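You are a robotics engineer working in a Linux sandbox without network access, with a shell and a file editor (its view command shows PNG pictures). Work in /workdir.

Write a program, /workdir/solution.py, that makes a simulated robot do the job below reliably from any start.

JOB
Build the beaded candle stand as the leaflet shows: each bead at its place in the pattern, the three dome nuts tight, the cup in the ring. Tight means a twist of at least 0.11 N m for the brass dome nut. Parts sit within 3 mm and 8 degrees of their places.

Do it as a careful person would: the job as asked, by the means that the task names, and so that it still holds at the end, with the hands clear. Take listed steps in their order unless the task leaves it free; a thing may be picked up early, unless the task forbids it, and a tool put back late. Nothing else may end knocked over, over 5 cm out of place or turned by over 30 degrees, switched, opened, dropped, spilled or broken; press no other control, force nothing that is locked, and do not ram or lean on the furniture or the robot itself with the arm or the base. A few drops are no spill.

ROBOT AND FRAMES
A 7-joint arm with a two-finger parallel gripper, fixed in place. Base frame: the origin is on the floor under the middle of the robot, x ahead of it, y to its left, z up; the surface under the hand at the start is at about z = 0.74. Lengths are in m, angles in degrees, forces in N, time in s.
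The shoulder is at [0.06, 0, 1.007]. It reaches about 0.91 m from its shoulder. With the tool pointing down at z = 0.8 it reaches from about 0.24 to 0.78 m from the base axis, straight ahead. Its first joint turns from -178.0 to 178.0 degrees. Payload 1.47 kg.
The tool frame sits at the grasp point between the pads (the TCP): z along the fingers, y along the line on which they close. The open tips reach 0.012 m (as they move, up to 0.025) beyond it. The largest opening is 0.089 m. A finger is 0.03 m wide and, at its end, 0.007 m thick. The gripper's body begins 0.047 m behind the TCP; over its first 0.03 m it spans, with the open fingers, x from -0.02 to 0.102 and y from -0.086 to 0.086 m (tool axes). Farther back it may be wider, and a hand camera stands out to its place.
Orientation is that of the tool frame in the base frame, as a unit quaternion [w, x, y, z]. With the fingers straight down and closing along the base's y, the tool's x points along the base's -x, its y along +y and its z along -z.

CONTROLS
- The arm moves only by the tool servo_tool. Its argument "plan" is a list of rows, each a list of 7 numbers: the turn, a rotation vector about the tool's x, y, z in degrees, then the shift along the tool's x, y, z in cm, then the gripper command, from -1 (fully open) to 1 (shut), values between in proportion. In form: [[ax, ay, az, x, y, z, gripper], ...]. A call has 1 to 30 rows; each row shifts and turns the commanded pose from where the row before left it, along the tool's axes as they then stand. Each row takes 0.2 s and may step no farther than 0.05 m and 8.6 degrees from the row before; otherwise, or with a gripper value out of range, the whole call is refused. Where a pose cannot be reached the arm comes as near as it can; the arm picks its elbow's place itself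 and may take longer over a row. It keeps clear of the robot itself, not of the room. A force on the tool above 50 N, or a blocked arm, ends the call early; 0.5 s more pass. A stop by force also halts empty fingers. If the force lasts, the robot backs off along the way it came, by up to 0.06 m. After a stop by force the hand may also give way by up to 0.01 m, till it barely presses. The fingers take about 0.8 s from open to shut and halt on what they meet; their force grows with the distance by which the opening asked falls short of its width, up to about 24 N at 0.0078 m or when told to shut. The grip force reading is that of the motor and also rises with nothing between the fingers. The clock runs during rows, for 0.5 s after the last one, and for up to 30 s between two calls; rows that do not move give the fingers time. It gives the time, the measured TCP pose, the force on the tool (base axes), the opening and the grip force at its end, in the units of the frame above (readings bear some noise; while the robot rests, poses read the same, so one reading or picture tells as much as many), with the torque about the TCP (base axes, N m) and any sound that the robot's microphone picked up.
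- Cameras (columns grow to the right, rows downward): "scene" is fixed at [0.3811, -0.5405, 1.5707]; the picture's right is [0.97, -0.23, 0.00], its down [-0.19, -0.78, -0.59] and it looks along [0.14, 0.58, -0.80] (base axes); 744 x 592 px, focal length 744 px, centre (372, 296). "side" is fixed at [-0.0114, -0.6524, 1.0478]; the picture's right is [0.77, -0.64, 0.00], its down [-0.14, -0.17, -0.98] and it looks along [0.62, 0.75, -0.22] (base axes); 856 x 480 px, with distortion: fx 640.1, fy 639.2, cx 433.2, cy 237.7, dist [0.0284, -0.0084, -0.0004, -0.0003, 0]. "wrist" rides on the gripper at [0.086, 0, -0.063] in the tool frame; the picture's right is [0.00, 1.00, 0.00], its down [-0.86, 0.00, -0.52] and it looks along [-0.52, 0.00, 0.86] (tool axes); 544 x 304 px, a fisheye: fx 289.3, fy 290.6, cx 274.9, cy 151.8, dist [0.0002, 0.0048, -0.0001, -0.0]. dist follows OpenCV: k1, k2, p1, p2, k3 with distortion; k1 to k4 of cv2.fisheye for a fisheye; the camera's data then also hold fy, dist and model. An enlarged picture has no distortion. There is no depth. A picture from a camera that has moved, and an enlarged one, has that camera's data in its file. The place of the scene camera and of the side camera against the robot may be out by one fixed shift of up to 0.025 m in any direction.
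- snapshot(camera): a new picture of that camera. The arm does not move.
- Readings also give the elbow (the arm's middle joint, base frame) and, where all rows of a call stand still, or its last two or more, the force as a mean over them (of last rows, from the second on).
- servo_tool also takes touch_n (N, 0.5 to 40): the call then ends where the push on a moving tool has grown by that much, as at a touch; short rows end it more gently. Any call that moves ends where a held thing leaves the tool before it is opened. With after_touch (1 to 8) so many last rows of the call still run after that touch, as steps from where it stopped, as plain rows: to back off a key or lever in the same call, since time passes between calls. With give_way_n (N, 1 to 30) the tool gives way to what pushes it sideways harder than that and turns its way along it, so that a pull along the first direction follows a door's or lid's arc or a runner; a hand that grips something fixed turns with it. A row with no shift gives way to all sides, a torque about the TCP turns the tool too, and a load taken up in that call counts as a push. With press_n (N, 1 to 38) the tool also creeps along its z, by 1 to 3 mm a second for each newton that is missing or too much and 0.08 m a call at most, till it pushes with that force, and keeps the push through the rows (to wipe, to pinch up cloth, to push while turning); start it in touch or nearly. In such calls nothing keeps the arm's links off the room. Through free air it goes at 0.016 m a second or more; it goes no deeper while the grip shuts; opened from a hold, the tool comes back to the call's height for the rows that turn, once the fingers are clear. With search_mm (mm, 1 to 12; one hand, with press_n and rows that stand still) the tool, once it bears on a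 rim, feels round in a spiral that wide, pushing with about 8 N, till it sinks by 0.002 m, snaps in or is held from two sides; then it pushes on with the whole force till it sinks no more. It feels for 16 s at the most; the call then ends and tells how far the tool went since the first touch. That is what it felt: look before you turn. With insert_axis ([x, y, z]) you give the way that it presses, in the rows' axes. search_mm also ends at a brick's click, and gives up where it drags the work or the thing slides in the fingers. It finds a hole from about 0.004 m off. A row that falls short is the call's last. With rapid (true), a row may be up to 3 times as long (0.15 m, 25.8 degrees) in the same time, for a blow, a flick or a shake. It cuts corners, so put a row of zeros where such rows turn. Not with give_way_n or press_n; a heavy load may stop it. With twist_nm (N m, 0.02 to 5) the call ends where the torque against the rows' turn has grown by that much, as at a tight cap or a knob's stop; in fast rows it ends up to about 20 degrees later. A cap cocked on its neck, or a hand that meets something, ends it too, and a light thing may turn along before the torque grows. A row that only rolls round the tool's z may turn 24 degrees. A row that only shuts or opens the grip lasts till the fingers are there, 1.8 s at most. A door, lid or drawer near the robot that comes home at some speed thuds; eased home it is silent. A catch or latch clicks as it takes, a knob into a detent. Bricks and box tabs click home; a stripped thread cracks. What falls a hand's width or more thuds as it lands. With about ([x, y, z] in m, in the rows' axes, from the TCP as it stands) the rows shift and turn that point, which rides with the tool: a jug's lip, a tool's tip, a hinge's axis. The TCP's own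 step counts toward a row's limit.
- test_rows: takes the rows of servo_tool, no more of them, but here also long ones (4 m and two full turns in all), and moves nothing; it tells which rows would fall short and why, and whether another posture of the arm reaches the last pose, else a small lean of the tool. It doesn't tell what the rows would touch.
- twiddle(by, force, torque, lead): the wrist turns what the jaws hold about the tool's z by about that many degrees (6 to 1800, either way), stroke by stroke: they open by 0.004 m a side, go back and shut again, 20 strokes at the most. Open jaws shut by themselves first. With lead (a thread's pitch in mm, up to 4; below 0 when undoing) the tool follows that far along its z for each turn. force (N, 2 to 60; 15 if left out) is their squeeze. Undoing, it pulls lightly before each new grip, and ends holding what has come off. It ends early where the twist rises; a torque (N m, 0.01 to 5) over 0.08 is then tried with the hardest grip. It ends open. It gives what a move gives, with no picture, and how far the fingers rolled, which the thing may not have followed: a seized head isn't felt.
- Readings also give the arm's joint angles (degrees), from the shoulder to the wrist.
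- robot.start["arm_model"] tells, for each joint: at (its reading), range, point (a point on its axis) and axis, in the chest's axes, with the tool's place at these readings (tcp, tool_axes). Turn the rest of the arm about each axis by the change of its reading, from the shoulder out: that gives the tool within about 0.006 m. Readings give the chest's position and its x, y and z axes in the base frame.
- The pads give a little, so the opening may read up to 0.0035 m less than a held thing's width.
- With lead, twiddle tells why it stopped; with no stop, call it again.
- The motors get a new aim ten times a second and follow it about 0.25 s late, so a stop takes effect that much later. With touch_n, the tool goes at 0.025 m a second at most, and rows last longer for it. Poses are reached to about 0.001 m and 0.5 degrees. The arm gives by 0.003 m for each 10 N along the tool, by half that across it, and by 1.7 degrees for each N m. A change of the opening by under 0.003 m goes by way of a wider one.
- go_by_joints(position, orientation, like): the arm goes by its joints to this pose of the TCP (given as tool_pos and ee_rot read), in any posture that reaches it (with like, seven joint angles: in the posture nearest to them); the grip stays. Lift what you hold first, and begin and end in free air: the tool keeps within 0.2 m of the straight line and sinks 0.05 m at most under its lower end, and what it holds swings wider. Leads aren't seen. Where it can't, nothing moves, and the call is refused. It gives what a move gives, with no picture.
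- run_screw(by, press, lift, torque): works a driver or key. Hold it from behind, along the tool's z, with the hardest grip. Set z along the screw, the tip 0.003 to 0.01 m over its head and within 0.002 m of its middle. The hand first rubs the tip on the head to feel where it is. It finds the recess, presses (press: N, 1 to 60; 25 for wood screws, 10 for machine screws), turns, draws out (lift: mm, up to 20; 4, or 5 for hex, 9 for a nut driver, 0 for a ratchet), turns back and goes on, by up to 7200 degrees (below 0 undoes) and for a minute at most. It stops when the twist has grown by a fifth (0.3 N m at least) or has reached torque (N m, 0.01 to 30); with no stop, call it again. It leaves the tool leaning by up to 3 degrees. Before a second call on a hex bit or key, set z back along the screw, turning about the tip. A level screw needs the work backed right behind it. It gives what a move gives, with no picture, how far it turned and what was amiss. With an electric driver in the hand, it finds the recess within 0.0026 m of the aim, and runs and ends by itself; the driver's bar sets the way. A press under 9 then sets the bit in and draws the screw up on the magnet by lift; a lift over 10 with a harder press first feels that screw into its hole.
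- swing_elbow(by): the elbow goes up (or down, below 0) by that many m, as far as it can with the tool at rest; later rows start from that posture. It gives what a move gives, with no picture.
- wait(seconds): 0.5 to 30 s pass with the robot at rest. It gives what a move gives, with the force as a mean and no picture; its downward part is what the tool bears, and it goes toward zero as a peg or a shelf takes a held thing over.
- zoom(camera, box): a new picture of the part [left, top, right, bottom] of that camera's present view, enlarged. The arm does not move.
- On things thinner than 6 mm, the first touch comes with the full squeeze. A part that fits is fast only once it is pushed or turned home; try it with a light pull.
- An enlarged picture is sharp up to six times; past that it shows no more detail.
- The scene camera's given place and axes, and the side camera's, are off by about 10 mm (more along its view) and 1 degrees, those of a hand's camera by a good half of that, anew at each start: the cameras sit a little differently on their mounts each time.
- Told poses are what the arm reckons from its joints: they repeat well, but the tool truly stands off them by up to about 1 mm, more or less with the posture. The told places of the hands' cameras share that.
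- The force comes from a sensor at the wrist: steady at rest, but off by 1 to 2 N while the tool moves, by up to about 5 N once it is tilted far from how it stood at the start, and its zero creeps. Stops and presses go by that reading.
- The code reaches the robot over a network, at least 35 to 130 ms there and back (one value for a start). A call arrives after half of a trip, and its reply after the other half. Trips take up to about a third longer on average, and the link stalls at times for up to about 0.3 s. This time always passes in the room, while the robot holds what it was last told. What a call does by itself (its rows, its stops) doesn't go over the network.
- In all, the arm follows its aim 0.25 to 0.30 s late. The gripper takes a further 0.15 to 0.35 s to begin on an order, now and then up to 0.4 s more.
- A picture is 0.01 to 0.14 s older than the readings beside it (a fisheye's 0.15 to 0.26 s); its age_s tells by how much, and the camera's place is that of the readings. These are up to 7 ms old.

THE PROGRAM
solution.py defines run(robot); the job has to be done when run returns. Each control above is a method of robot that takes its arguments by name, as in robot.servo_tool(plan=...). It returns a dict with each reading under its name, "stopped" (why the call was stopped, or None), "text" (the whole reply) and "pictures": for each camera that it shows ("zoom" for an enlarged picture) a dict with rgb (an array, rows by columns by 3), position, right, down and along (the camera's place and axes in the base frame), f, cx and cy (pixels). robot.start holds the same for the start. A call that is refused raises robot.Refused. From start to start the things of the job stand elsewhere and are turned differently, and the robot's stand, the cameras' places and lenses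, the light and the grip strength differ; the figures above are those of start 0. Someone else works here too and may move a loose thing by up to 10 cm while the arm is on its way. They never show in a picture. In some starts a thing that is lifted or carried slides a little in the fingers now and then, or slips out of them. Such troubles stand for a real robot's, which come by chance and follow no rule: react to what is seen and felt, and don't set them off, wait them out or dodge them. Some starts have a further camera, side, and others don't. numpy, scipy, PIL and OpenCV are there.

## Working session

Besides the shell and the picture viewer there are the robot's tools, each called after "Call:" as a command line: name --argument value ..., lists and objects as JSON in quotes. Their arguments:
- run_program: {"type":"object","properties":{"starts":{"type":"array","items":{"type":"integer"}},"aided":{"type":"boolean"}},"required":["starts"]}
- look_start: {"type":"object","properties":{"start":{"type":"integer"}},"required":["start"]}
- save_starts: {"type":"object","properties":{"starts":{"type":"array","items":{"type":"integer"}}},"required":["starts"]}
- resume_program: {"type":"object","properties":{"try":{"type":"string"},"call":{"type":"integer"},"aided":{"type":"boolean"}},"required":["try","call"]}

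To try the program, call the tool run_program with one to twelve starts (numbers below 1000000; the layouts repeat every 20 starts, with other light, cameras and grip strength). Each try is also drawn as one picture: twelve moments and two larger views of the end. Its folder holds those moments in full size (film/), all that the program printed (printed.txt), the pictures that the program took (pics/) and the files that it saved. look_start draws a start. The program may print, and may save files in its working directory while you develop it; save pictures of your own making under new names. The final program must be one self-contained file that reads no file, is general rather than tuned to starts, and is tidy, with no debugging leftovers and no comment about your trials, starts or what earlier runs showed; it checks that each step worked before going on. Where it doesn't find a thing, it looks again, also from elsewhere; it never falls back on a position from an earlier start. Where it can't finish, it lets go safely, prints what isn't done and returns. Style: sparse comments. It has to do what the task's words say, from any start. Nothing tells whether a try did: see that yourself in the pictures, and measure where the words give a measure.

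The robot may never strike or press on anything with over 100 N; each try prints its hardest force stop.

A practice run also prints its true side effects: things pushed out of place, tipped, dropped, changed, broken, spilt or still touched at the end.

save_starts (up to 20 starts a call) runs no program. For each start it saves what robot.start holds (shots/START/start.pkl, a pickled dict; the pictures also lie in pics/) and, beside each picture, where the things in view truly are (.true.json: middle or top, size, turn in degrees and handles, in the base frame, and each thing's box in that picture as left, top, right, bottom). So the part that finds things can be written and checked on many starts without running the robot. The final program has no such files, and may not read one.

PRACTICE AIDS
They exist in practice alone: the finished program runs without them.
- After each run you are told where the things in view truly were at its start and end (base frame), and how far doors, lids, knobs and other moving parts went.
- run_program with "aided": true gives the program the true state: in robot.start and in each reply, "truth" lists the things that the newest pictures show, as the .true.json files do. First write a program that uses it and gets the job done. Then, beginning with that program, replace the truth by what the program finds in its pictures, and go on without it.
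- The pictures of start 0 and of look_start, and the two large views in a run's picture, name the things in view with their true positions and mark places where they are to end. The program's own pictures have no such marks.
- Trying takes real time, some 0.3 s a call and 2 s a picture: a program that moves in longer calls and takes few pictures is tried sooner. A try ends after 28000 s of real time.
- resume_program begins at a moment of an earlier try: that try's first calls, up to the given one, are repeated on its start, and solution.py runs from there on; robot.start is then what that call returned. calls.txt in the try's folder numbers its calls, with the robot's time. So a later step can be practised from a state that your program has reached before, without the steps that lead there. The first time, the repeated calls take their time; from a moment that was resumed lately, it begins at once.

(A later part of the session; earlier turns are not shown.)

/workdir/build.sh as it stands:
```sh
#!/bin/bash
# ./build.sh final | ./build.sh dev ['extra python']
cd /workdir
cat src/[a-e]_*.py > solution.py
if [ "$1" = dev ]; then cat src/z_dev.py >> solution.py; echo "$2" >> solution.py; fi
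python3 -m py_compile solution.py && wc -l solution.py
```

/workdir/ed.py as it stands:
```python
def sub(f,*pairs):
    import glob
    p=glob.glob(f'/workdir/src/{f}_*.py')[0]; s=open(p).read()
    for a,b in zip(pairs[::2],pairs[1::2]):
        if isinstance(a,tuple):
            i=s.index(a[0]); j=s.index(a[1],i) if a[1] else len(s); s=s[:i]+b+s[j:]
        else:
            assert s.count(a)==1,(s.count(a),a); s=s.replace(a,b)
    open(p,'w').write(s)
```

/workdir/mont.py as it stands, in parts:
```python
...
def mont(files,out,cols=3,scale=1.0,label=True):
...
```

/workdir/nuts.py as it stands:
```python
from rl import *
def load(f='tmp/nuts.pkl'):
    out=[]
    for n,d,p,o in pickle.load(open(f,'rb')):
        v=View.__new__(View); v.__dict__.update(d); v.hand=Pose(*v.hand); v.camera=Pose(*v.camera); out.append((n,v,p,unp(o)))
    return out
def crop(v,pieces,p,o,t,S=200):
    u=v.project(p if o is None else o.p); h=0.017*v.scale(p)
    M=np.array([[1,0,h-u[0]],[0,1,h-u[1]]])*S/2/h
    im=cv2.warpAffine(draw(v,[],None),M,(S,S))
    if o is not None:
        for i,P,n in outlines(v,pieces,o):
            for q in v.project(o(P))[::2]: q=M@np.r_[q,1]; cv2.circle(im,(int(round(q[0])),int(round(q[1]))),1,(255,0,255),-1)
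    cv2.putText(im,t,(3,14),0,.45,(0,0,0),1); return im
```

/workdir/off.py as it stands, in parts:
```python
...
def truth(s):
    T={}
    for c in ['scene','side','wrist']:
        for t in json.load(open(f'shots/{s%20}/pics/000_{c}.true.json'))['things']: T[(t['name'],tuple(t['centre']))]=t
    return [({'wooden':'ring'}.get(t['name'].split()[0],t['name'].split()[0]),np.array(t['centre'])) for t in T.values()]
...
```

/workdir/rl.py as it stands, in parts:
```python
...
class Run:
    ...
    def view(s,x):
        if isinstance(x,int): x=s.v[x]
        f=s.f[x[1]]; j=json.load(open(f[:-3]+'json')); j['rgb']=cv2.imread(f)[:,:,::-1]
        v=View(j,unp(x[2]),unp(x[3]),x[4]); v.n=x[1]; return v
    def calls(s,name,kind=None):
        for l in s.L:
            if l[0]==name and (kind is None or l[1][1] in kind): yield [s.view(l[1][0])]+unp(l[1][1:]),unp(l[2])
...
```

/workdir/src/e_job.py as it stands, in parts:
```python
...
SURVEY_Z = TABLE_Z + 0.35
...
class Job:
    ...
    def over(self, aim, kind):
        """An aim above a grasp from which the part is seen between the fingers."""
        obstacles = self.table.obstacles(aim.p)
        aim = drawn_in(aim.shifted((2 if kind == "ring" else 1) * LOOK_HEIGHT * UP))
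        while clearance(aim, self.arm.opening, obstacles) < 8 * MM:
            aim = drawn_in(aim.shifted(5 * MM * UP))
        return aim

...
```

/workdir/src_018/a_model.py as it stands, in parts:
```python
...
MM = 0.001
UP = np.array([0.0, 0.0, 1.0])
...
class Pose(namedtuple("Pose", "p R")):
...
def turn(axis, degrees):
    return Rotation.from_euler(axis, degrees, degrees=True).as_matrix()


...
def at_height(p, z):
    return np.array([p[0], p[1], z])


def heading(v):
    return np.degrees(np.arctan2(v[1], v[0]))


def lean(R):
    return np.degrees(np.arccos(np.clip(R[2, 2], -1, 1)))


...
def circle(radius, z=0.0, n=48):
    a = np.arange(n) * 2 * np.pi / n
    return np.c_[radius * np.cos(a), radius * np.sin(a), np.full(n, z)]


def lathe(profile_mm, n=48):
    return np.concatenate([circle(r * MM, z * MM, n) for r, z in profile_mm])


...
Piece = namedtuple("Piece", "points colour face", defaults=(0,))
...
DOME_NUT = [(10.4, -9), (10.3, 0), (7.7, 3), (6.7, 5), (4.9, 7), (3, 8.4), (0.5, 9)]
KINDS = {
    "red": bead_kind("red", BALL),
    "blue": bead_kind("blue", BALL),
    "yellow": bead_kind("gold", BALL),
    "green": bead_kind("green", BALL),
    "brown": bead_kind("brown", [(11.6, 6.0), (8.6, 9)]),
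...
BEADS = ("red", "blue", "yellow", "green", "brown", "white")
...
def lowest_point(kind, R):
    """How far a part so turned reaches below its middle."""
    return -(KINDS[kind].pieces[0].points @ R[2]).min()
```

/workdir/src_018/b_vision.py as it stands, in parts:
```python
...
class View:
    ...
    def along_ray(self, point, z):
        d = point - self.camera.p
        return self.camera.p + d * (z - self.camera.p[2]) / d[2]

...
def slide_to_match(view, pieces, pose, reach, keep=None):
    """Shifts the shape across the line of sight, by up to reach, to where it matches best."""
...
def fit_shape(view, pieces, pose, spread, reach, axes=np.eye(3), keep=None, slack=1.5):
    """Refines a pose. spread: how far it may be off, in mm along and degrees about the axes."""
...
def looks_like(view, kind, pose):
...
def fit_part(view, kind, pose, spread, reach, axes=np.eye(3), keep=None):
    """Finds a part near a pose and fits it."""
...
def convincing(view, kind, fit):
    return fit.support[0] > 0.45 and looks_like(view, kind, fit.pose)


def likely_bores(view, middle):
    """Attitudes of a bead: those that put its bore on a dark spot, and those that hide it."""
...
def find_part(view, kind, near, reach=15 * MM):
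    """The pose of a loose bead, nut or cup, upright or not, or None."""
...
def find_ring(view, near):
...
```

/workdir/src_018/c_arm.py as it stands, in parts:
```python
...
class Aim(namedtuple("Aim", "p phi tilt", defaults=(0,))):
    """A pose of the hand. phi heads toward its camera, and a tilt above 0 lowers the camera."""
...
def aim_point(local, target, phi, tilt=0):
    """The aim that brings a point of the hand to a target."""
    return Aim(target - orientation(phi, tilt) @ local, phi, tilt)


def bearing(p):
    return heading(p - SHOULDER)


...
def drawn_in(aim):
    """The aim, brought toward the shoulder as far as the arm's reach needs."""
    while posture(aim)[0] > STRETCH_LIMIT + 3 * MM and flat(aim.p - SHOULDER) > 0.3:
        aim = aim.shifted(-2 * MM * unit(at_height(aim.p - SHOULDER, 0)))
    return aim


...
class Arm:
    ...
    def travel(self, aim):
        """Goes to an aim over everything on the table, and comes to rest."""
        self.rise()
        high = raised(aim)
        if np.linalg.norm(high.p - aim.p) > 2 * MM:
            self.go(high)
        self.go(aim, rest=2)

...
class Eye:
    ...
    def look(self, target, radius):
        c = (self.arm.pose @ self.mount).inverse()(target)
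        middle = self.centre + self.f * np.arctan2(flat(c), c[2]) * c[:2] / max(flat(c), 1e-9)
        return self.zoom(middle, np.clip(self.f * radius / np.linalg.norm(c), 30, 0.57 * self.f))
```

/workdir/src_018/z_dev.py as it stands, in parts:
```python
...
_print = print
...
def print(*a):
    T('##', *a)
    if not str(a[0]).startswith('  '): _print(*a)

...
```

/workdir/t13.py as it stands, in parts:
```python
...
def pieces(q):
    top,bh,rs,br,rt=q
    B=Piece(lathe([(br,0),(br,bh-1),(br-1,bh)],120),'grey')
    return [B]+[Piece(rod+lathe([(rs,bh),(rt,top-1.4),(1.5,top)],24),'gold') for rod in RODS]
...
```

```bash
cd /workdir && grep -n "== step 1[89]\|== step 2" runs/018_start34/trace.txt; grep -n "nut" runs/018_start34/trace.txt | grep find_part | cut -c1-200; awk '$1>=452 && $1<=470' runs/018_start34/trace.txt | cut -c1-170
```

```text
56:== step 2 brown bead on the front right rod call 58
434:== step 18 dome nut on the front right rod call 407
457:== step 19 dome nut on the front left rod call 428
480:== step 20 dome nut on the back rod call 449
547:== step 21 cup call 514
47:   find_part (pic50, nut, [ 0.4119 -0.1497  0.749 ]) -> [ 0.4114 -0.15    0.7521] lean 0.1 to -65 yaw 7.1 [0.85]
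51:   find_part (pic55, nut, [ 0.3616 -0.2003  0.749 ]) -> [ 0.358  -0.2015  0.7475] lean 0.0 to 117 yaw 3.4 [0.92]
52:   find_part (pic56, nut, [ 0.4321 -0.2608  0.749 ]) -> [ 0.4309 -0.2611  0.7512] lean 0.0 to 128 yaw 7.6 [0.85]
388:   find_part (pic363, nut, [ 0.4119 -0.1497  0.749 ]) -> [ 0.4111 -0.1505  0.7517] lean 0.0 to -56 yaw -8.3 [0.85]
392:   find_part (pic368, nut, [ 0.3616 -0.2003  0.749 ]) -> [ 0.3581 -0.2016  0.7476] lean 0.0 to 113 yaw 4.8 [0.93]
393:   find_part (pic369, nut, [ 0.4321 -0.2608  0.749 ]) -> [ 0.431  -0.2612  0.7514] lean 0.0 to 125 yaw -0.9 [0.84]
439:   find_part (pic412, nut, [ 0.3588 -0.2015  0.749 ]) -> [ 0.3593 -0.2014  0.7509] lean 0.0 to 37 yaw 1.2 [0.85]
462:   find_part (pic433, nut, [ 0.4102 -0.152   0.749 ]) -> [ 0.4112 -0.152   0.7521] lean 0.0 to -118 yaw 2.1 [0.84]
485:   find_part (pic454, nut, [ 0.4302 -0.2618  0.749 ]) -> [ 0.4302 -0.2593  0.7447] lean 74.6 to 94 yaw 41.4 [0.72]
499:   find_part (pic468, nut, [ 0.4011 -0.1665  0.749 ]) -> [ 0.401  -0.1721  0.7483] lean 133.6 to -80 yaw 126.9 [0.71]
515:   find_part (pic484, nut, [ 0.4217 -0.1151  0.749 ]) -> [ 0.4203 -0.1207  0.749 ] lean 154.8 to -94 yaw 83.2 [0.59]
529:   find_part (pic498, nut, [ 0.422  -0.1139  0.749 ]) -> [ 0.4237 -0.109   0.7513] lean 0.0 to 117 yaw 2.4 [0.82]
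452 servo_tool 7  t 971.5 [0.4299, -0.2621, 0.9307] phi 90.2 tilt -0.1 F [0.5, -0.6, 0.5] M [0.09, 0.09, -0.04] gap 0.0496 0.1 j3,7 -6.4 -125.6  
453 servo_tool 5  t 973.1 [0.43, -0.2617, 0.8225] phi 90.2 tilt 0.0 F [0.7, -0.4, 0.5] M [0.06, 0.12, -0.04] gap 0.0496 0.1 j3,7 -6.4 -126.8  {'mean force': [0.98, -0.57,
455 servo_tool 4  t 974.9 [0.4305, -0.2499, 0.825] phi 94.3 tilt 15.1 F [0.6, -0.5, 0.2] M [0.09, 0.1, -0.06] gap 0.0296 0.1 j3,7 -9.1 -104.2  
456 servo_tool 3 {'touch_n': 4.0} t 977.9 [0.4301, -0.2508, 0.7705] phi 94.3 tilt 15.0 F [0.5, -0.3, 0.3] M [0.06, 0.09, -0.05] gap 0.0296 0.1 j3,7 -10.8 -98.9  
457 servo_tool 1  t 979.4 [0.43, -0.2507, 0.7706] phi 94.3 tilt 15.0 F [0.4, -0.3, 0.4] M [0.05, 0.1, -0.05] gap 0.0207 27.9 j3,7 -10.8 -98.9  {'mean force': [0.32, -0.26
458 servo_tool 3  t 980.6 [0.4296, -0.2509, 0.8256] phi 94.3 tilt 15.0 F [0.8, -0.3, -0.2] M [0.06, 0.14, -0.06] gap 0.0207 27.5 j3,7 -8.8 -104.5  
459 servo_tool 5  t 982.4 [0.4303, -0.2502, 0.9306] phi 94.3 tilt 15.0 F [0.8, -0.2, 0.1] M [0.06, 0.13, -0.07] gap 0.0207 27.2 j3,7 -8.0 -111.2  
460 servo_tool 9  t 984.8 [0.4033, -0.1743, 0.9299] phi 100.0 tilt -52.1 F [0.3, -0.4, 0.6] M [-0.05, 0.02, 0.0] gap 0.0207 28.0 j3,7 -16.4 -154.7  
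461 servo_tool 8  t 987.0 [0.4022, -0.1742, 0.7948] phi 99.9 tilt -52.0 F [0.0, -0.6, 0.2] M [0.0, 0.0, -0.06] gap 0.0207 28.1 j3,7 -13.9 -163.2  {'mean force': [0.3, -0.
462 servo_tool 9 {'touch_n': 4.0} t 989.7 [0.4027, -0.1741, 0.771] phi 99.9 tilt -52.0 F [0.8, -0.7, 1.4] M [-0.02, 0.07, 0.04] gap 0.0207 28.2 j3,7 -13.2 -164.5 stopped 
463 servo_tool 1  t 991.0 [0.4022, -0.1746, 0.7712] phi 100.3 tilt -52.0 F [0.7, -0.3, 1.0] M [-0.07, 0.06, 0.04] gap 0.0308 0.2 j3,7 -13.2 -164.7  
464 servo_tool 4  t 992.5 [0.4024, -0.1738, 0.8004] phi 100.5 tilt -52.0 F [0.5, -0.6, 0.6] M [0.0, 0.06, 0.0] gap 0.0308 0.1 j3,7 -13.4 -162.9  
465 servo_tool 4  t 993.9 [0.4027, -0.1744, 0.9305] phi 99.8 tilt -51.9 F [0.7, -0.7, 0.6] M [0.03, 0.05, 0.01] gap 0.0308 0.1 j3,7 -14.0 -154.1  
466 servo_tool 7  t 995.9 [0.4004, -0.1592, 0.9301] phi 100.2 tilt -0.1 F [1.1, -0.3, 0.4] M [0.05, 0.16, -0.03] gap 0.0496 0.1 j3,7 -3.6 -124.3  
467 servo_tool 5  t 997.5 [0.4003, -0.1602, 0.8335] phi 100.2 tilt -0.1 F [1.0, -0.1, 0.6] M [0.02, 0.15, -0.04] gap 0.0496 0.1 j3,7 -4.7 -125.0  {'mean force': [1.1, -0.
469 servo_tool 3  t 999.1 [0.4002, -0.1596, 0.9298] phi 99.8 tilt -0.0 F [0.4, 0.2, 0.5] M [-0.01, 0.09, -0.03] gap 0.0296 0.1 j3,7 -4.7 -123.6  
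470 servo_tool 25  t 1004.7 [0.4012, -0.172, 0.9298] phi -80.0 tilt -0.2 F [1.0, -0.1, 0.5] M [0.02, 0.15, -0.03] gap 0.0296 0.0 j3,7 14.9 49.8  
```

```bash
cd /workdir && cat > tmp/x7.py <<'EOF'
RESUME=("018_start34",20)
STOP=20
def AFTER(s):
    a=s.arm; s.lookout=at_height(s.table.stand.p,SURVEY_Z)
    p=np.array([.401,-.172,.749]); kind='nut'; s.table.loose=[t for t in s.table.loose if t.kind!='nut']
    for phi in range(-150,151,30):
        aim=Aim(p+18*MM*UP,phi+round(bearing(p)))
        a.opening=.05; a.travel(s.over(aim,kind)); v=s.eye.look(p,KINDS[kind].radius+.04); o=find_part(v,kind,p,1.1*KINDS[kind].radius)
    _print([t for t in s.robot.truth if 'nut' in t['name']])
    for phi in range(135,-136,-45):
        a.opening=.089; a.travel(drawn_in(aim_point([-.08,0,0],at_height(p,SURVEY_Z),phi+round(bearing(p))))); v=s.eye.look(p,KINDS[kind].radius+.052); o=find_part(v,kind,p,1.1*KINDS[kind].radius)
EOF
./build.sh dev "$(cat tmp/x7.py)"
```

```text
1579 solution.py
```

Call:
resume_program --try "018_start34" --call 465 --aided true

```text
start 34: the program ran to its end; ended at 1073 s after 61 calls; force stops 0; side effects: none; picture: runs/021_start34/film.png
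truly, at the start (base frame, m): brown wooden bead middle [0.761, 0.055, 0.758], turned -111.0 degrees; brown wooden bead middle [0.42, 0.121, 0.749], turned -174.0 degrees; brown wooden bead middle [0.665, 0.129, 0.757], turned 137.0 degrees; red round bead middle [0.588, 0.092, 0.757], turned 121.0 degrees; yellow round bead middle [0.449, 0.277, 0.749], turned 4.0 degrees; blue round bead middle [0.578, 0.192, 0.757], turned -90.0 degrees; blue round bead middle [0.669, 0.276, 0.749], turned -147.0 degrees; red round bead middle [0.74, 0.135, 0.757], turned -90.0 degrees; yellow round bead middle [0.537, 0.082, 0.757], turned -75.0 degrees; yellow round bead middle [0.578, 0.135, 0.757], turned -90.0 degrees; blue round bead middle [0.751, 0.201, 0.757], turned 32.0 degrees; red round bead middle [0.686, 0.078, 0.757], turned -90.0 degrees; white faceted bead middle [0.632, 0.078, 0.757], turned -90.0 degrees; white faceted bead middle [0.691, 0.175, 0.757], turned 41.0 degrees; white faceted bead middle [0.721, 0.262, 0.749], turned -1.0 degrees; wooden top ring middle [0.685, -0.281, 0.762], turned -89.0 degrees
truly, at the end (base frame, m): brown wooden bead middle [0.658, -0.07, 0.768], turned 103.0 degrees; brown wooden bead middle [0.582, -0.116, 0.768], turned 112.0 degrees; brown wooden bead middle [0.579, -0.026, 0.768], turned 118.0 degrees; red round bead middle [0.657, -0.069, 0.786], turned 174.0 degrees; yellow round bead middle [0.658, -0.07, 0.822], turned 5.0 degrees; blue round bead middle [0.581, -0.115, 0.786], turned 3.0 degrees; blue round bead middle [0.579, -0.025, 0.822], turned -148.0 degrees; red round bead middle [0.582, -0.116, 0.822], turned 101.0 degrees; yellow round bead middle [0.58, -0.026, 0.786], turned -77.0 degrees; yellow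 round bead middle [0.581, -0.116, 0.804], turned -88.0 degrees; blue round bead middle [0.658, -0.07, 0.804], turned 22.0 degrees; red round bead middle [0.579, -0.026, 0.804], turned -148.0 degrees; white faceted bead middle [0.581, -0.116, 0.84], turned -19.0 degrees; white faceted bead middle [0.658, -0.07, 0.84], turned 39.0 degrees; white faceted bead middle [0.579, -0.025, 0.84], turned 78.0 degrees; wooden top ring middle [0.606, -0.07, 0.853], turned -88.0 degrees
The stand is built.
[]
```

```bash
cd /workdir && cat > t52.py <<'EOF'
from nuts import *
out=[]
for name in ('021_start34','020_start36'):
    r=Run(name)
    for a,o in r.calls('find_part',('nut',)):
        v=a[0]; d=dict(v.__dict__); d['hand']=tuple(v.hand); d['camera']=tuple(v.camera)
        out.append((name[:3]+'/'+name[-2:],d,a[2],None if o is None else ('Pose',o.p,o.R)))
        if name[2]=='1': print(v.n,[(t['centre'],t['tilt'],t['foot_top_z'],t['size']) for t in r.truth[v.n] or [] if 'nut' in t['name'] and t['centre'][2]<.8])
pickle.dump(out,open('tmp/nuts2.pkl','wb'))
D=load('tmp/nuts2.pkl')
mont.mont([crop(v,KINDS['nut'].pieces,p,o,f'{v.n} '+('' if o is None else f'{lean(o.R):.0f} {heading(o.R[:,2]):.0f}')) for n,v,p,o in D],'tmp/m.png',7,1)
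print(load()[0][0])
EOF
python3 t52.py | cut -c1-150 | sed -n '1,4p;$p'
```

```text
455 []
459 []
463 []
467 []
014/23
```

View /workdir/tmp/m.png

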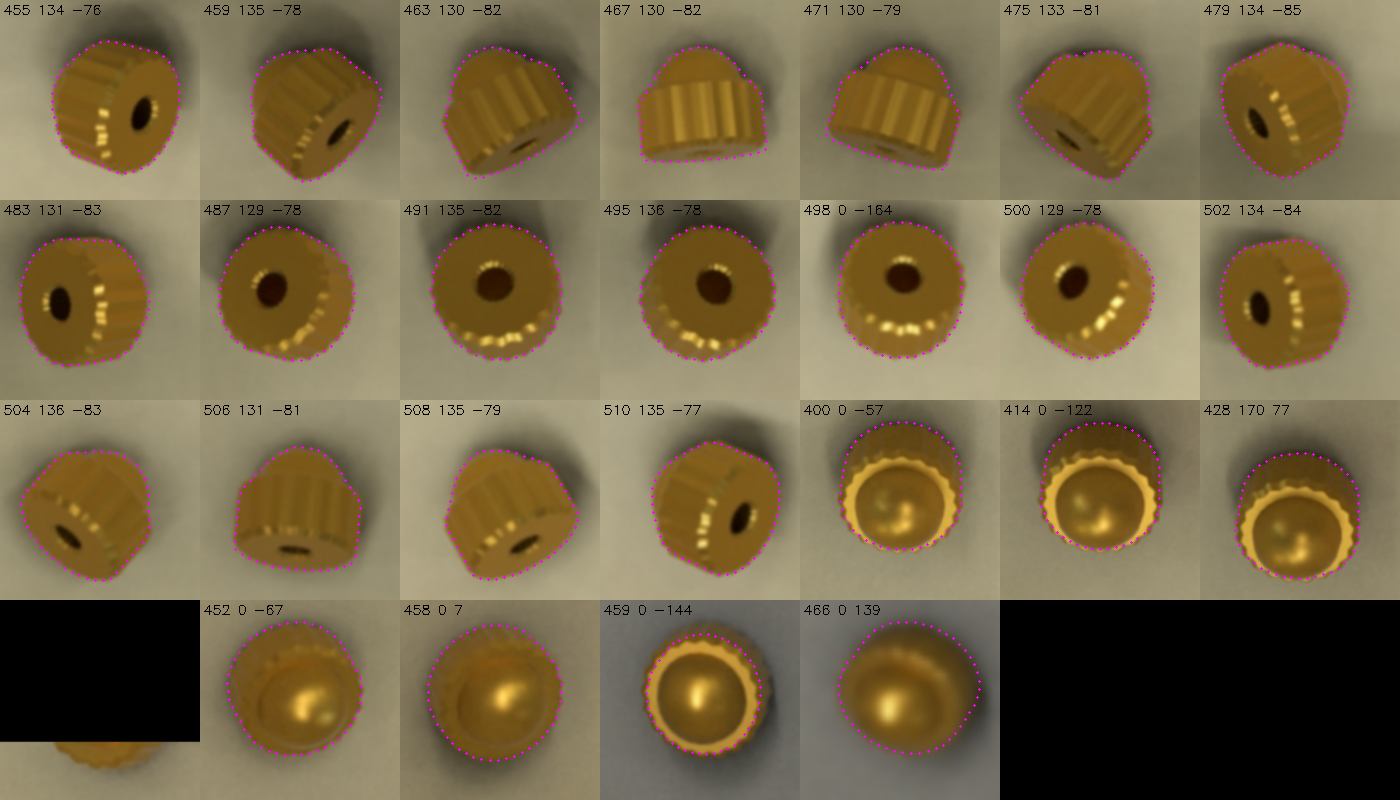

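```bash
cd /workdir && cat > t53.py <<'EOF'
from nuts import *
import sys,time
D=load()+load('tmp/nuts2.pkl')
PROF=eval(sys.argv[1]) if len(sys.argv)>1 else DOME_NUT
KINDS['nut'].pieces[:]=[Piece(lathe(PROF),'gold'),Piece(circle(2.7*MM,-9*MM),'hole',-1)]
def resting(view,p,floor,R,reach):
    p=view.along_ray(p,floor+lowest_point('nut',R)); pose=Pose(p,R); P=KINDS['nut'].pieces
    while reach>3*MM:
        pose=Pose(view.along_ray(slide_to_match(view,P,pose,reach).p,p[2]),R); reach/=3
    return fit_part(view,'nut',pose,(5,5,.3,.5,.5,12),0)
res=[]
for n,v,p,o in D:
    fl=p[2]-9*MM
    up=resting(v,p,fl,np.eye(3),11.5*MM)
    if not looks_like(v,'nut',up.pose): continue
    F={t:max((resting(v,up.pose.p,fl,turn('z',a)@turn('y',t),4*MM) for a in range(0,360,30)),key=lambda f:f.score) for t in (90,132)}
    res.append((n,v,p,up,F[90],F[132]))
fallen=lambda r:r[0]=='021/34' or (r[0]=='018/34' and r[1].n in(468,484))
def row(r): return f'{r[0]} {r[1].n} z{r[1].camera.p[2]:.2f} '+' | '.join(f'{f.score:.2f} {f.support.round(2)} {heading(f.pose.R[:,2]):.0f}' for f in r[3:])
U=sorted([r for r in res if not fallen(r)],key=lambda r:r[3].score-max(r[4].score,r[5].score))
print(len(U),np.percentile([r[3].support[0] for r in U],[0,2,5,10,25,50,75]).round(2))
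for r in U[:14]: print(row(r))
print()
for r in res:
    if fallen(r): print(row(r))
U2=sorted(U,key=lambda r:r[3].support[0])
P=KINDS['nut'].pieces
mont.mont([crop(r[1],P,r[2],r[3].pose,f'{r[0]} {r[1].n} {r[3].support[0]:.2f}') for r in U[:14]+U2[:14]],'tmp/m.png',7,1)
EOF
time python3 t53.py
```

```text
207 [0.16 0.44 0.49 0.58 0.71 0.78 0.84]
018/35 250 z1.15 -0.24 [0.16 0.  ] -5 | -0.12 [0.28 0.  ] 90 | -0.15 [0.25 0.  ] 66
018/39 464 z0.89 0.08 [0.48 0.  ] -17 | 0.16 [0.56 0.  ] -3 | 0.13 [0.67 0.02] 168
018/37 222 z1.16 0.03 [0.43 0.  ] 135 | 0.12 [0.52 0.  ] -121 | 0.00 [0.37 0.49] 37
018/37 35 z1.16 0.03 [0.43 0.  ] 87 | 0.12 [0.52 0.  ] -63 | 0.02 [0.4  0.46] 93
018/37 647 z1.16 0.12 [0.52 0.  ] 118 | 0.20 [0.6 0. ] -28 | 0.09 [0.42 0.58] 51
018/35 258 z1.15 0.04 [0.44 0.  ] 66 | 0.12 [0.52 0.  ] -118 | -0.00 [0.38 0.46] 91
018/35 457 z1.15 0.04 [0.44 0.  ] 67 | 0.12 [0.52 0.  ] -117 | 0.01 [0.39 0.46] 90
018/37 691 z1.16 0.03 [0.43 0.  ] 59 | 0.10 [0.5 0. ] 135 | 0.02 [0.4  0.46] 93
018/37 147 z1.16 0.13 [0.53 0.  ] 128 | 0.20 [0.6 0. ] -48 | 0.10 [0.44 0.57] 50
020/36 459 z1.16 0.06 [0.46 0.  ] -95 | 0.12 [0.52 0.  ] 5 | 0.06 [0.44 0.46] -124
018/35 33 z1.15 0.06 [0.46 0.  ] 38 | 0.12 [0.52 0.  ] -118 | 0.05 [0.41 0.5 ] 86
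018/33 40 z1.16 0.10 [0.5 0. ] 80 | 0.15 [0.55 0.  ] -176 | 0.08 [0.44 0.51] 108
018/30 30 z1.15 0.34 [0.74 0.  ] -98 | 0.38 [0.78 0.  ] 88 | 0.31 [0.79 0.19] -98
018/37 426 z1.16 0.16 [0.56 0.  ] 115 | 0.20 [0.6 0. ] -27 | 0.07 [0.42 0.55] 69

018/34 468 z0.90 0.14 [0.54 0.  ] 48 | 0.08 [0.48 0.  ] 148 | 0.59 [0.89 0.69] -80
018/34 484 z0.89 0.13 [0.53 0.  ] -2 | 0.40 [0.8 0. ] -100 | 0.17 [0.57 0.  ] -101
021/34 455 z0.88 0.18 [0.58 0.  ] -128 | 0.13 [0.53 0.  ] 149 | 0.60 [0.8  0.95] -82
021/34 459 z0.88 0.12 [0.52 0.  ] 114 | 0.22 [0.62 0.  ] -100 | 0.56 [0.82 0.79] -80
021/34 463 z0.88 0.05 [0.45 0.  ] -39 | 0.10 [0.5 0. ] -97 | 0.40 [0.8 0. ] -80
021/34 467 z0.88 -0.07 [0.33 0.  ] -154 | 0.11 [0.51 0.  ] -85 | 0.27 [0.67 0.  ] -81
021/34 471 z0.88 -0.06 [0.34 0.  ] -134 | 0.11 [0.51 0.  ] -72 | 0.30 [0.7 0. ] -80
021/34 475 z0.88 0.10 [0.5 0. ] -109 | 0.11 [0.51 0.  ] -60 | 0.55 [0.81 0.77] -80
021/34 479 z0.88 0.13 [0.53 0.  ] 67 | 0.18 [0.58 0.  ] -55 | 0.55 [0.77 0.9 ] -80
021/34 483 z0.88 0.19 [0.59 0.  ] -83 | 0.12 [0.52 0.  ] 52 | 0.59 [0.79 0.96] -78
021/34 487 z0.88 0.13 [0.53 0.  ] 130 | 0.09 [0.49 0.  ] 59 | 0.61 [0.85 0.84] -79
021/34 491 z0.88 0.13 [0.53 0.  ] 128 | 0.06 [0.46 0.  ] 63 | 0.57 [0.87 0.68] -81
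021/34 495 z0.88 0.13 [0.53 0.  ] 175 | 0.08 [0.48 0.  ] 141 | 0.57 [0.85 0.71] -80
021/34 498 z1.15 0.42 [0.82 0.  ] -129 | 0.07 [0.47 0.  ] 95 | 0.68 [0.9  0.91] -81
021/34 500 z1.15 0.28 [0.68 0.  ] -33 | 0.06 [0.46 0.  ] 59 | 0.66 [0.87 0.92] -79
021/34 502 z1.15 0.30 [0.7 0. ] -69 | 0.16 [0.56 0.  ] 56 | 0.60 [0.79 0.97] -79
021/34 504 z1.15 0.16 [0.56 0.  ] -91 | 0.32 [0.72 0.  ] -68 | 0.57 [0.8 0.9] -79
021/34 506 z1.15 0.00 [0.4 0. ] 163 | 0.34 [0.74 0.  ] -78 | 0.62 [0.85 0.87] -81
021/34 508 z1.15 0.13 [0.53 0.  ] -68 | 0.38 [0.78 0.  ] -89 | 0.61 [0.84 0.88] -81
021/34 510 z1.15 0.21 [0.61 0.  ] -103 | 0.16 [0.56 0.  ] 148 | 0.63 [0.83 0.95] -82
real	0m30.622s
user	0m30.541s
sys	0m0.236s
```

View /workdir/tmp/m.png

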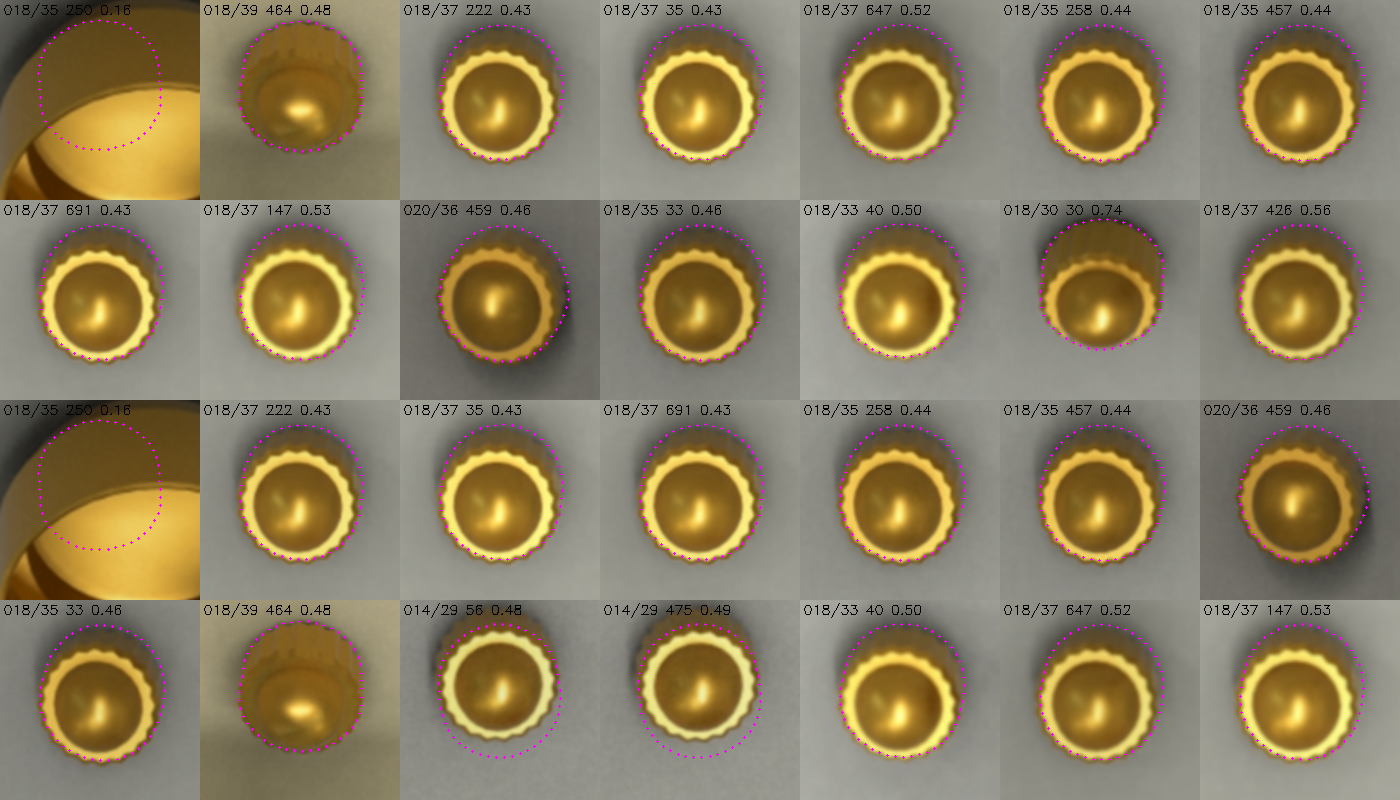

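```bash
cd /workdir && sed -i "s/Piece(circle(2.7\*MM,-9\*MM),'hole',-1)\]/Piece(circle(2.7*MM,-9*MM),'hole',-1),Piece(circle(10.2*MM,.7*MM),'edge',1)]/" t53.py && python3 t53.py | cut -c1-130
```

```text
207 [0.03 0.43 0.52 0.57 0.71 0.76 0.84]
018/35 250 z1.15 -0.29 [0.03 0.   0.48] -151 | -0.05 [0.15 0.   0.6 ] 62 | -0.22 [0.18 0.   0.  ] 62
018/22 35 z1.15 0.29 [0.61 0.   0.48] -121 | 0.29 [0.58 0.   0.51] 62 | 0.27 [0.72 0.27 0.  ] -93
014/27 131 z1.16 0.50 [0.82 0.   0.48] -106 | 0.49 [0.78 0.   0.52] 80 | 0.28 [0.75 0.22 0.  ] -107
018/40 308 z1.16 0.16 [0.46 0.   0.49] 105 | 0.13 [0.53 0.   0.  ] 120 | 0.04 [0.43 0.42 0.  ] 115
018/34 454 z0.88 0.23 [0.71 0.   0.33] -89 | 0.20 [0.52 0.   0.48] 51 | 0.15 [0.61 0.24 0.  ] -89
018/39 26 z1.16 0.46 [0.74 0.   0.52] -94 | 0.42 [0.71 0.   0.51] 60 | 0.30 [0.75 0.25 0.  ] -107
018/37 647 z1.16 0.28 [0.52 0.   0.56] -92 | 0.24 [0.48 0.   0.56] 66 | 0.09 [0.42 0.59 0.  ] 51
018/37 35 z1.16 0.26 [0.43 0.   0.63] -107 | 0.22 [0.49 0.   0.53] 81 | 0.02 [0.4  0.46 0.  ] 95
020/36 414 z0.89 0.27 [0.72 0.   0.35] -69 | 0.22 [0.41 0.   0.62] 49 | 0.18 [0.63 0.26 0.  ] -102
020/36 400 z0.89 0.30 [0.74 0.   0.35] -78 | 0.24 [0.52 0.   0.52] 125 | 0.17 [0.62 0.26 0.  ] -88
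018/35 25 z1.15 0.48 [0.79 0.   0.48] -114 | 0.42 [0.79 0.   0.43] 59 | 0.32 [0.79 0.21 0.  ] 176
018/33 115 z1.16 0.38 [0.71 0.   0.47] -83 | 0.32 [0.58 0.   0.54] 118 | 0.28 [0.71 0.34 0.  ] -95
014/29 56 z1.15 0.31 [0.64 0.   0.47] -74 | 0.25 [0.44 0.   0.61] 95 | -0.03 [0.34 0.5  0.  ] 122
018/40 54 z1.16 0.19 [0.48 0.   0.5 ] 100 | 0.13 [0.53 0.   0.  ] 120 | 0.02 [0.42 0.41 0.  ] 116

018/34 468 z0.90 0.30 [0.64 0.   0.47] 99 | 0.06 [0.46 0.   0.  ] 168 | 0.59 [0.88 0.7  0.  ] -82
018/34 484 z0.89 0.32 [0.57 0.   0.55] 113 | 0.40 [0.76 0.   0.44] -96 | 0.18 [0.58 0.   0.  ] -101
021/34 455 z0.88 0.29 [0.59 0.   0.5 ] -129 | 0.16 [0.45 0.   0.5 ] -178 | 0.60 [0.8  0.95 0.  ] -82
021/34 459 z0.88 0.18 [0.54 0.   0.45] -173 | 0.34 [0.6  0.   0.54] -105 | 0.56 [0.82 0.78 0.  ] -80
021/34 463 z0.88 -0.09 [0.22 0.   0.49] -78 | 0.17 [0.48 0.   0.49] -95 | 0.40 [0.8 0.  0. ] -80
021/34 467 z0.88 -0.09 [0.18 0.   0.53] -92 | 0.07 [0.51 0.   0.36] -85 | 0.27 [0.67 0.   0.  ] -81
021/34 471 z0.88 -0.14 [0.18 0.   0.48] -54 | -0.03 [0.37 0.   0.  ] 62 | 0.29 [0.69 0.   0.  ] -80
021/34 475 z0.88 0.18 [0.51 0.   0.48] -4 | 0.27 [0.49 0.   0.57] -59 | 0.54 [0.81 0.77 0.  ] -80
021/34 479 z0.88 0.17 [0.54 0.   0.43] 33 | 0.16 [0.56 0.   0.  ] 54 | 0.55 [0.77 0.89 0.  ] -80
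021/34 483 z0.88 0.25 [0.59 0.   0.47] -6 | 0.15 [0.53 0.   0.43] 50 | 0.59 [0.79 0.96 0.  ] -78
021/34 487 z0.88 -0.14 [0.36 0.   0.3 ] 83 | -0.01 [0.39 0.   0.  ] -29 | 0.61 [0.85 0.85 0.  ] -79
021/34 491 z0.88 0.21 [0.52 0.   0.49] 38 | -0.01 [0.39 0.   0.  ] -157 | 0.56 [0.86 0.68 0.  ] -81
021/34 495 z0.88 0.13 [0.46 0.   0.47] -131 | -0.04 [0.36 0.   0.  ] -115 | 0.56 [0.85 0.71 0.  ] -79
021/34 498 z1.15 0.56 [0.83 0.   0.54] -150 | -0.00 [0.4  0.41 0.  ] -84 | 0.68 [0.9 0.9 0. ] -81
021/34 500 z1.15 0.31 [0.66 0.   0.45] 23 | 0.04 [0.44 0.   0.  ] -62 | 0.66 [0.87 0.92 0.  ] -79
021/34 502 z1.15 0.48 [0.69 0.   0.58] -44 | 0.12 [0.48 0.   0.44] 28 | 0.60 [0.79 0.97 0.  ] -78
021/34 504 z1.15 0.33 [0.56 0.   0.58] -52 | 0.35 [0.68 0.   0.47] -61 | 0.58 [0.8 0.9 0. ] -79
021/34 506 z1.15 0.13 [0.41 0.   0.52] -92 | 0.39 [0.7  0.   0.49] -80 | 0.62 [0.85 0.87 0.  ] -81
021/34 508 z1.15 0.25 [0.5  0.   0.55] -87 | 0.52 [0.77 0.   0.55] -91 | 0.61 [0.84 0.88 0.  ] -81
021/34 510 z1.15 0.35 [0.59 0.   0.56] -129 | 0.16 [0.56 0.   0.  ] 148 | 0.63 [0.83 0.95 0.  ] -82
```

```bash
cd /workdir && cat > e3.py <<'EOF'
from ed import sub
sub('a','''"gold", [Piece(lathe(DOME_NUT), "gold")]),''','''"gold",
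                [Piece(lathe(DOME_NUT), "gold"), Piece(lathe([(2.7, -9)]), "hole", -1)]),''',
'KINDS = {','FALLEN_NUT_LEANS = (90, 132)\nKINDS = {')
sub('b',('def find_part(','def find_ring('),'''def find_bead(view, kind, near):
    """The pose of a loose bead, upright or not, or None."""
    best = fit_part(view, kind, Pose(near, np.eye(3)), (10, 10, 10, 0.3, 0.3, 20), 12.6 * MM)
    if not (best.support[1] > 0.6 and convincing(view, kind, best)):
        fallen = best_fit(fit_part(view, kind, Pose(best.pose.p, R), (10, 10, 10, 15, 15, 15), 4 * MM)
                          for R in likely_bores(view, best.pose.p))
        if fallen.score > best.score + 0.08:
            best = fallen
    p, R = best.pose
    return Pose(p, R if R[2, 2] > 0 else R @ turn("x", 180)) if convincing(view, kind, best) else None


def find_nut(view, near):
    """The pose of a loose nut, or None. Its sides mirror the floor, so its height is not fitted."""
    def resting(p, R):
        return Pose(view.along_ray(p, near[2] - KINDS["nut"].half + lowest_point("nut", R)), R)

    def settle(p, R, reaches):
        for reach in reaches:
            p = slide_to_match(view, KINDS["nut"].pieces, resting(p, R), reach * MM).p
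        return fit_part(view, "nut", resting(p, R), (5, 5, 0.3, 0.5, 0.5, 12), 0)

    upright = settle(near, np.eye(3), (12, 4))
    fallen = best_fit(settle(upright.pose.p, turn("z", angle) @ turn("y", tilt), (4,))
                      for tilt in FALLEN_NUT_LEANS for angle in range(0, 360, 30))
    best = fallen if fallen.score > max(upright.score + 0.17, 0.2) else upright
    return best.pose if best.support[0] > 0.35 and looks_like(view, "nut", best.pose) else None


def find_cup(view, near):
    fit = fit_part(view, "cup", Pose(near, np.eye(3)), (10, 10, 10, 0.3, 0.3, 20), 29.5 * MM)
    return fit.pose if convincing(view, "cup", fit) else None


''',
'''def outlines(''','''def best_fit(fits):
    return max(fits, key=lambda fit: fit.score)


def outlines(''',
'''    fits = [fit_shape(view, pieces, Pose(pose.p, pose.R @ turn("z", spin)), spread,
                      0.15 * KINDS[kind].radius, axes, keep, slack) for spin in spins]
    return max(fits, key=lambda fit: fit.score)''','''    return best_fit(fit_shape(view, pieces, Pose(pose.p, pose.R @ turn("z", spin)), spread,
                              0.15 * KINDS[kind].radius, axes, keep, slack) for spin in spins)''',
'''    fits = [fit_shape(view, pieces, Pose(pose.p, pose.R @ turn("z", angle)),
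                      (5, 5, 0.01, 0.01, 0.01, 3), 3 * MM) for angle in range(-40, 41, 5)]
    best = max(fits, key=lambda fit: fit.score)''','''    best = best_fit(fit_shape(view, pieces, Pose(pose.p, pose.R @ turn("z", angle)),
                              (5, 5, 0.01, 0.01, 0.01, 3), 3 * MM) for angle in range(-40, 41, 5))''',
'''def clear_of_fingers(''','''def find_part(view, kind, near):
    if kind in BEADS:
        return find_bead(view, kind, near)
    return {"nut": find_nut, "cup": find_cup, "ring": find_ring}[kind](view, near)


def clear_of_fingers(''')
sub('e','''        if kind == "ring":
            pose = find_ring(view, near)
            return pose and (kind, pose)
''','','''            pose = find_part(view, name, near, 1.1 * KINDS[name].radius)
            if pose:
''','''            pose = find_part(view, name, near)
            if pose and name == "ring":
                return name, pose
            if pose:
''')
sub('z',"('find_edges', 'find_trays')","('find_edges', 'find_trays', 'find_bead', 'find_nut', 'find_cup', 'find_ring')")
EOF
python3 e3.py && ./build.sh dev
```

```text
1589 solution.py
```

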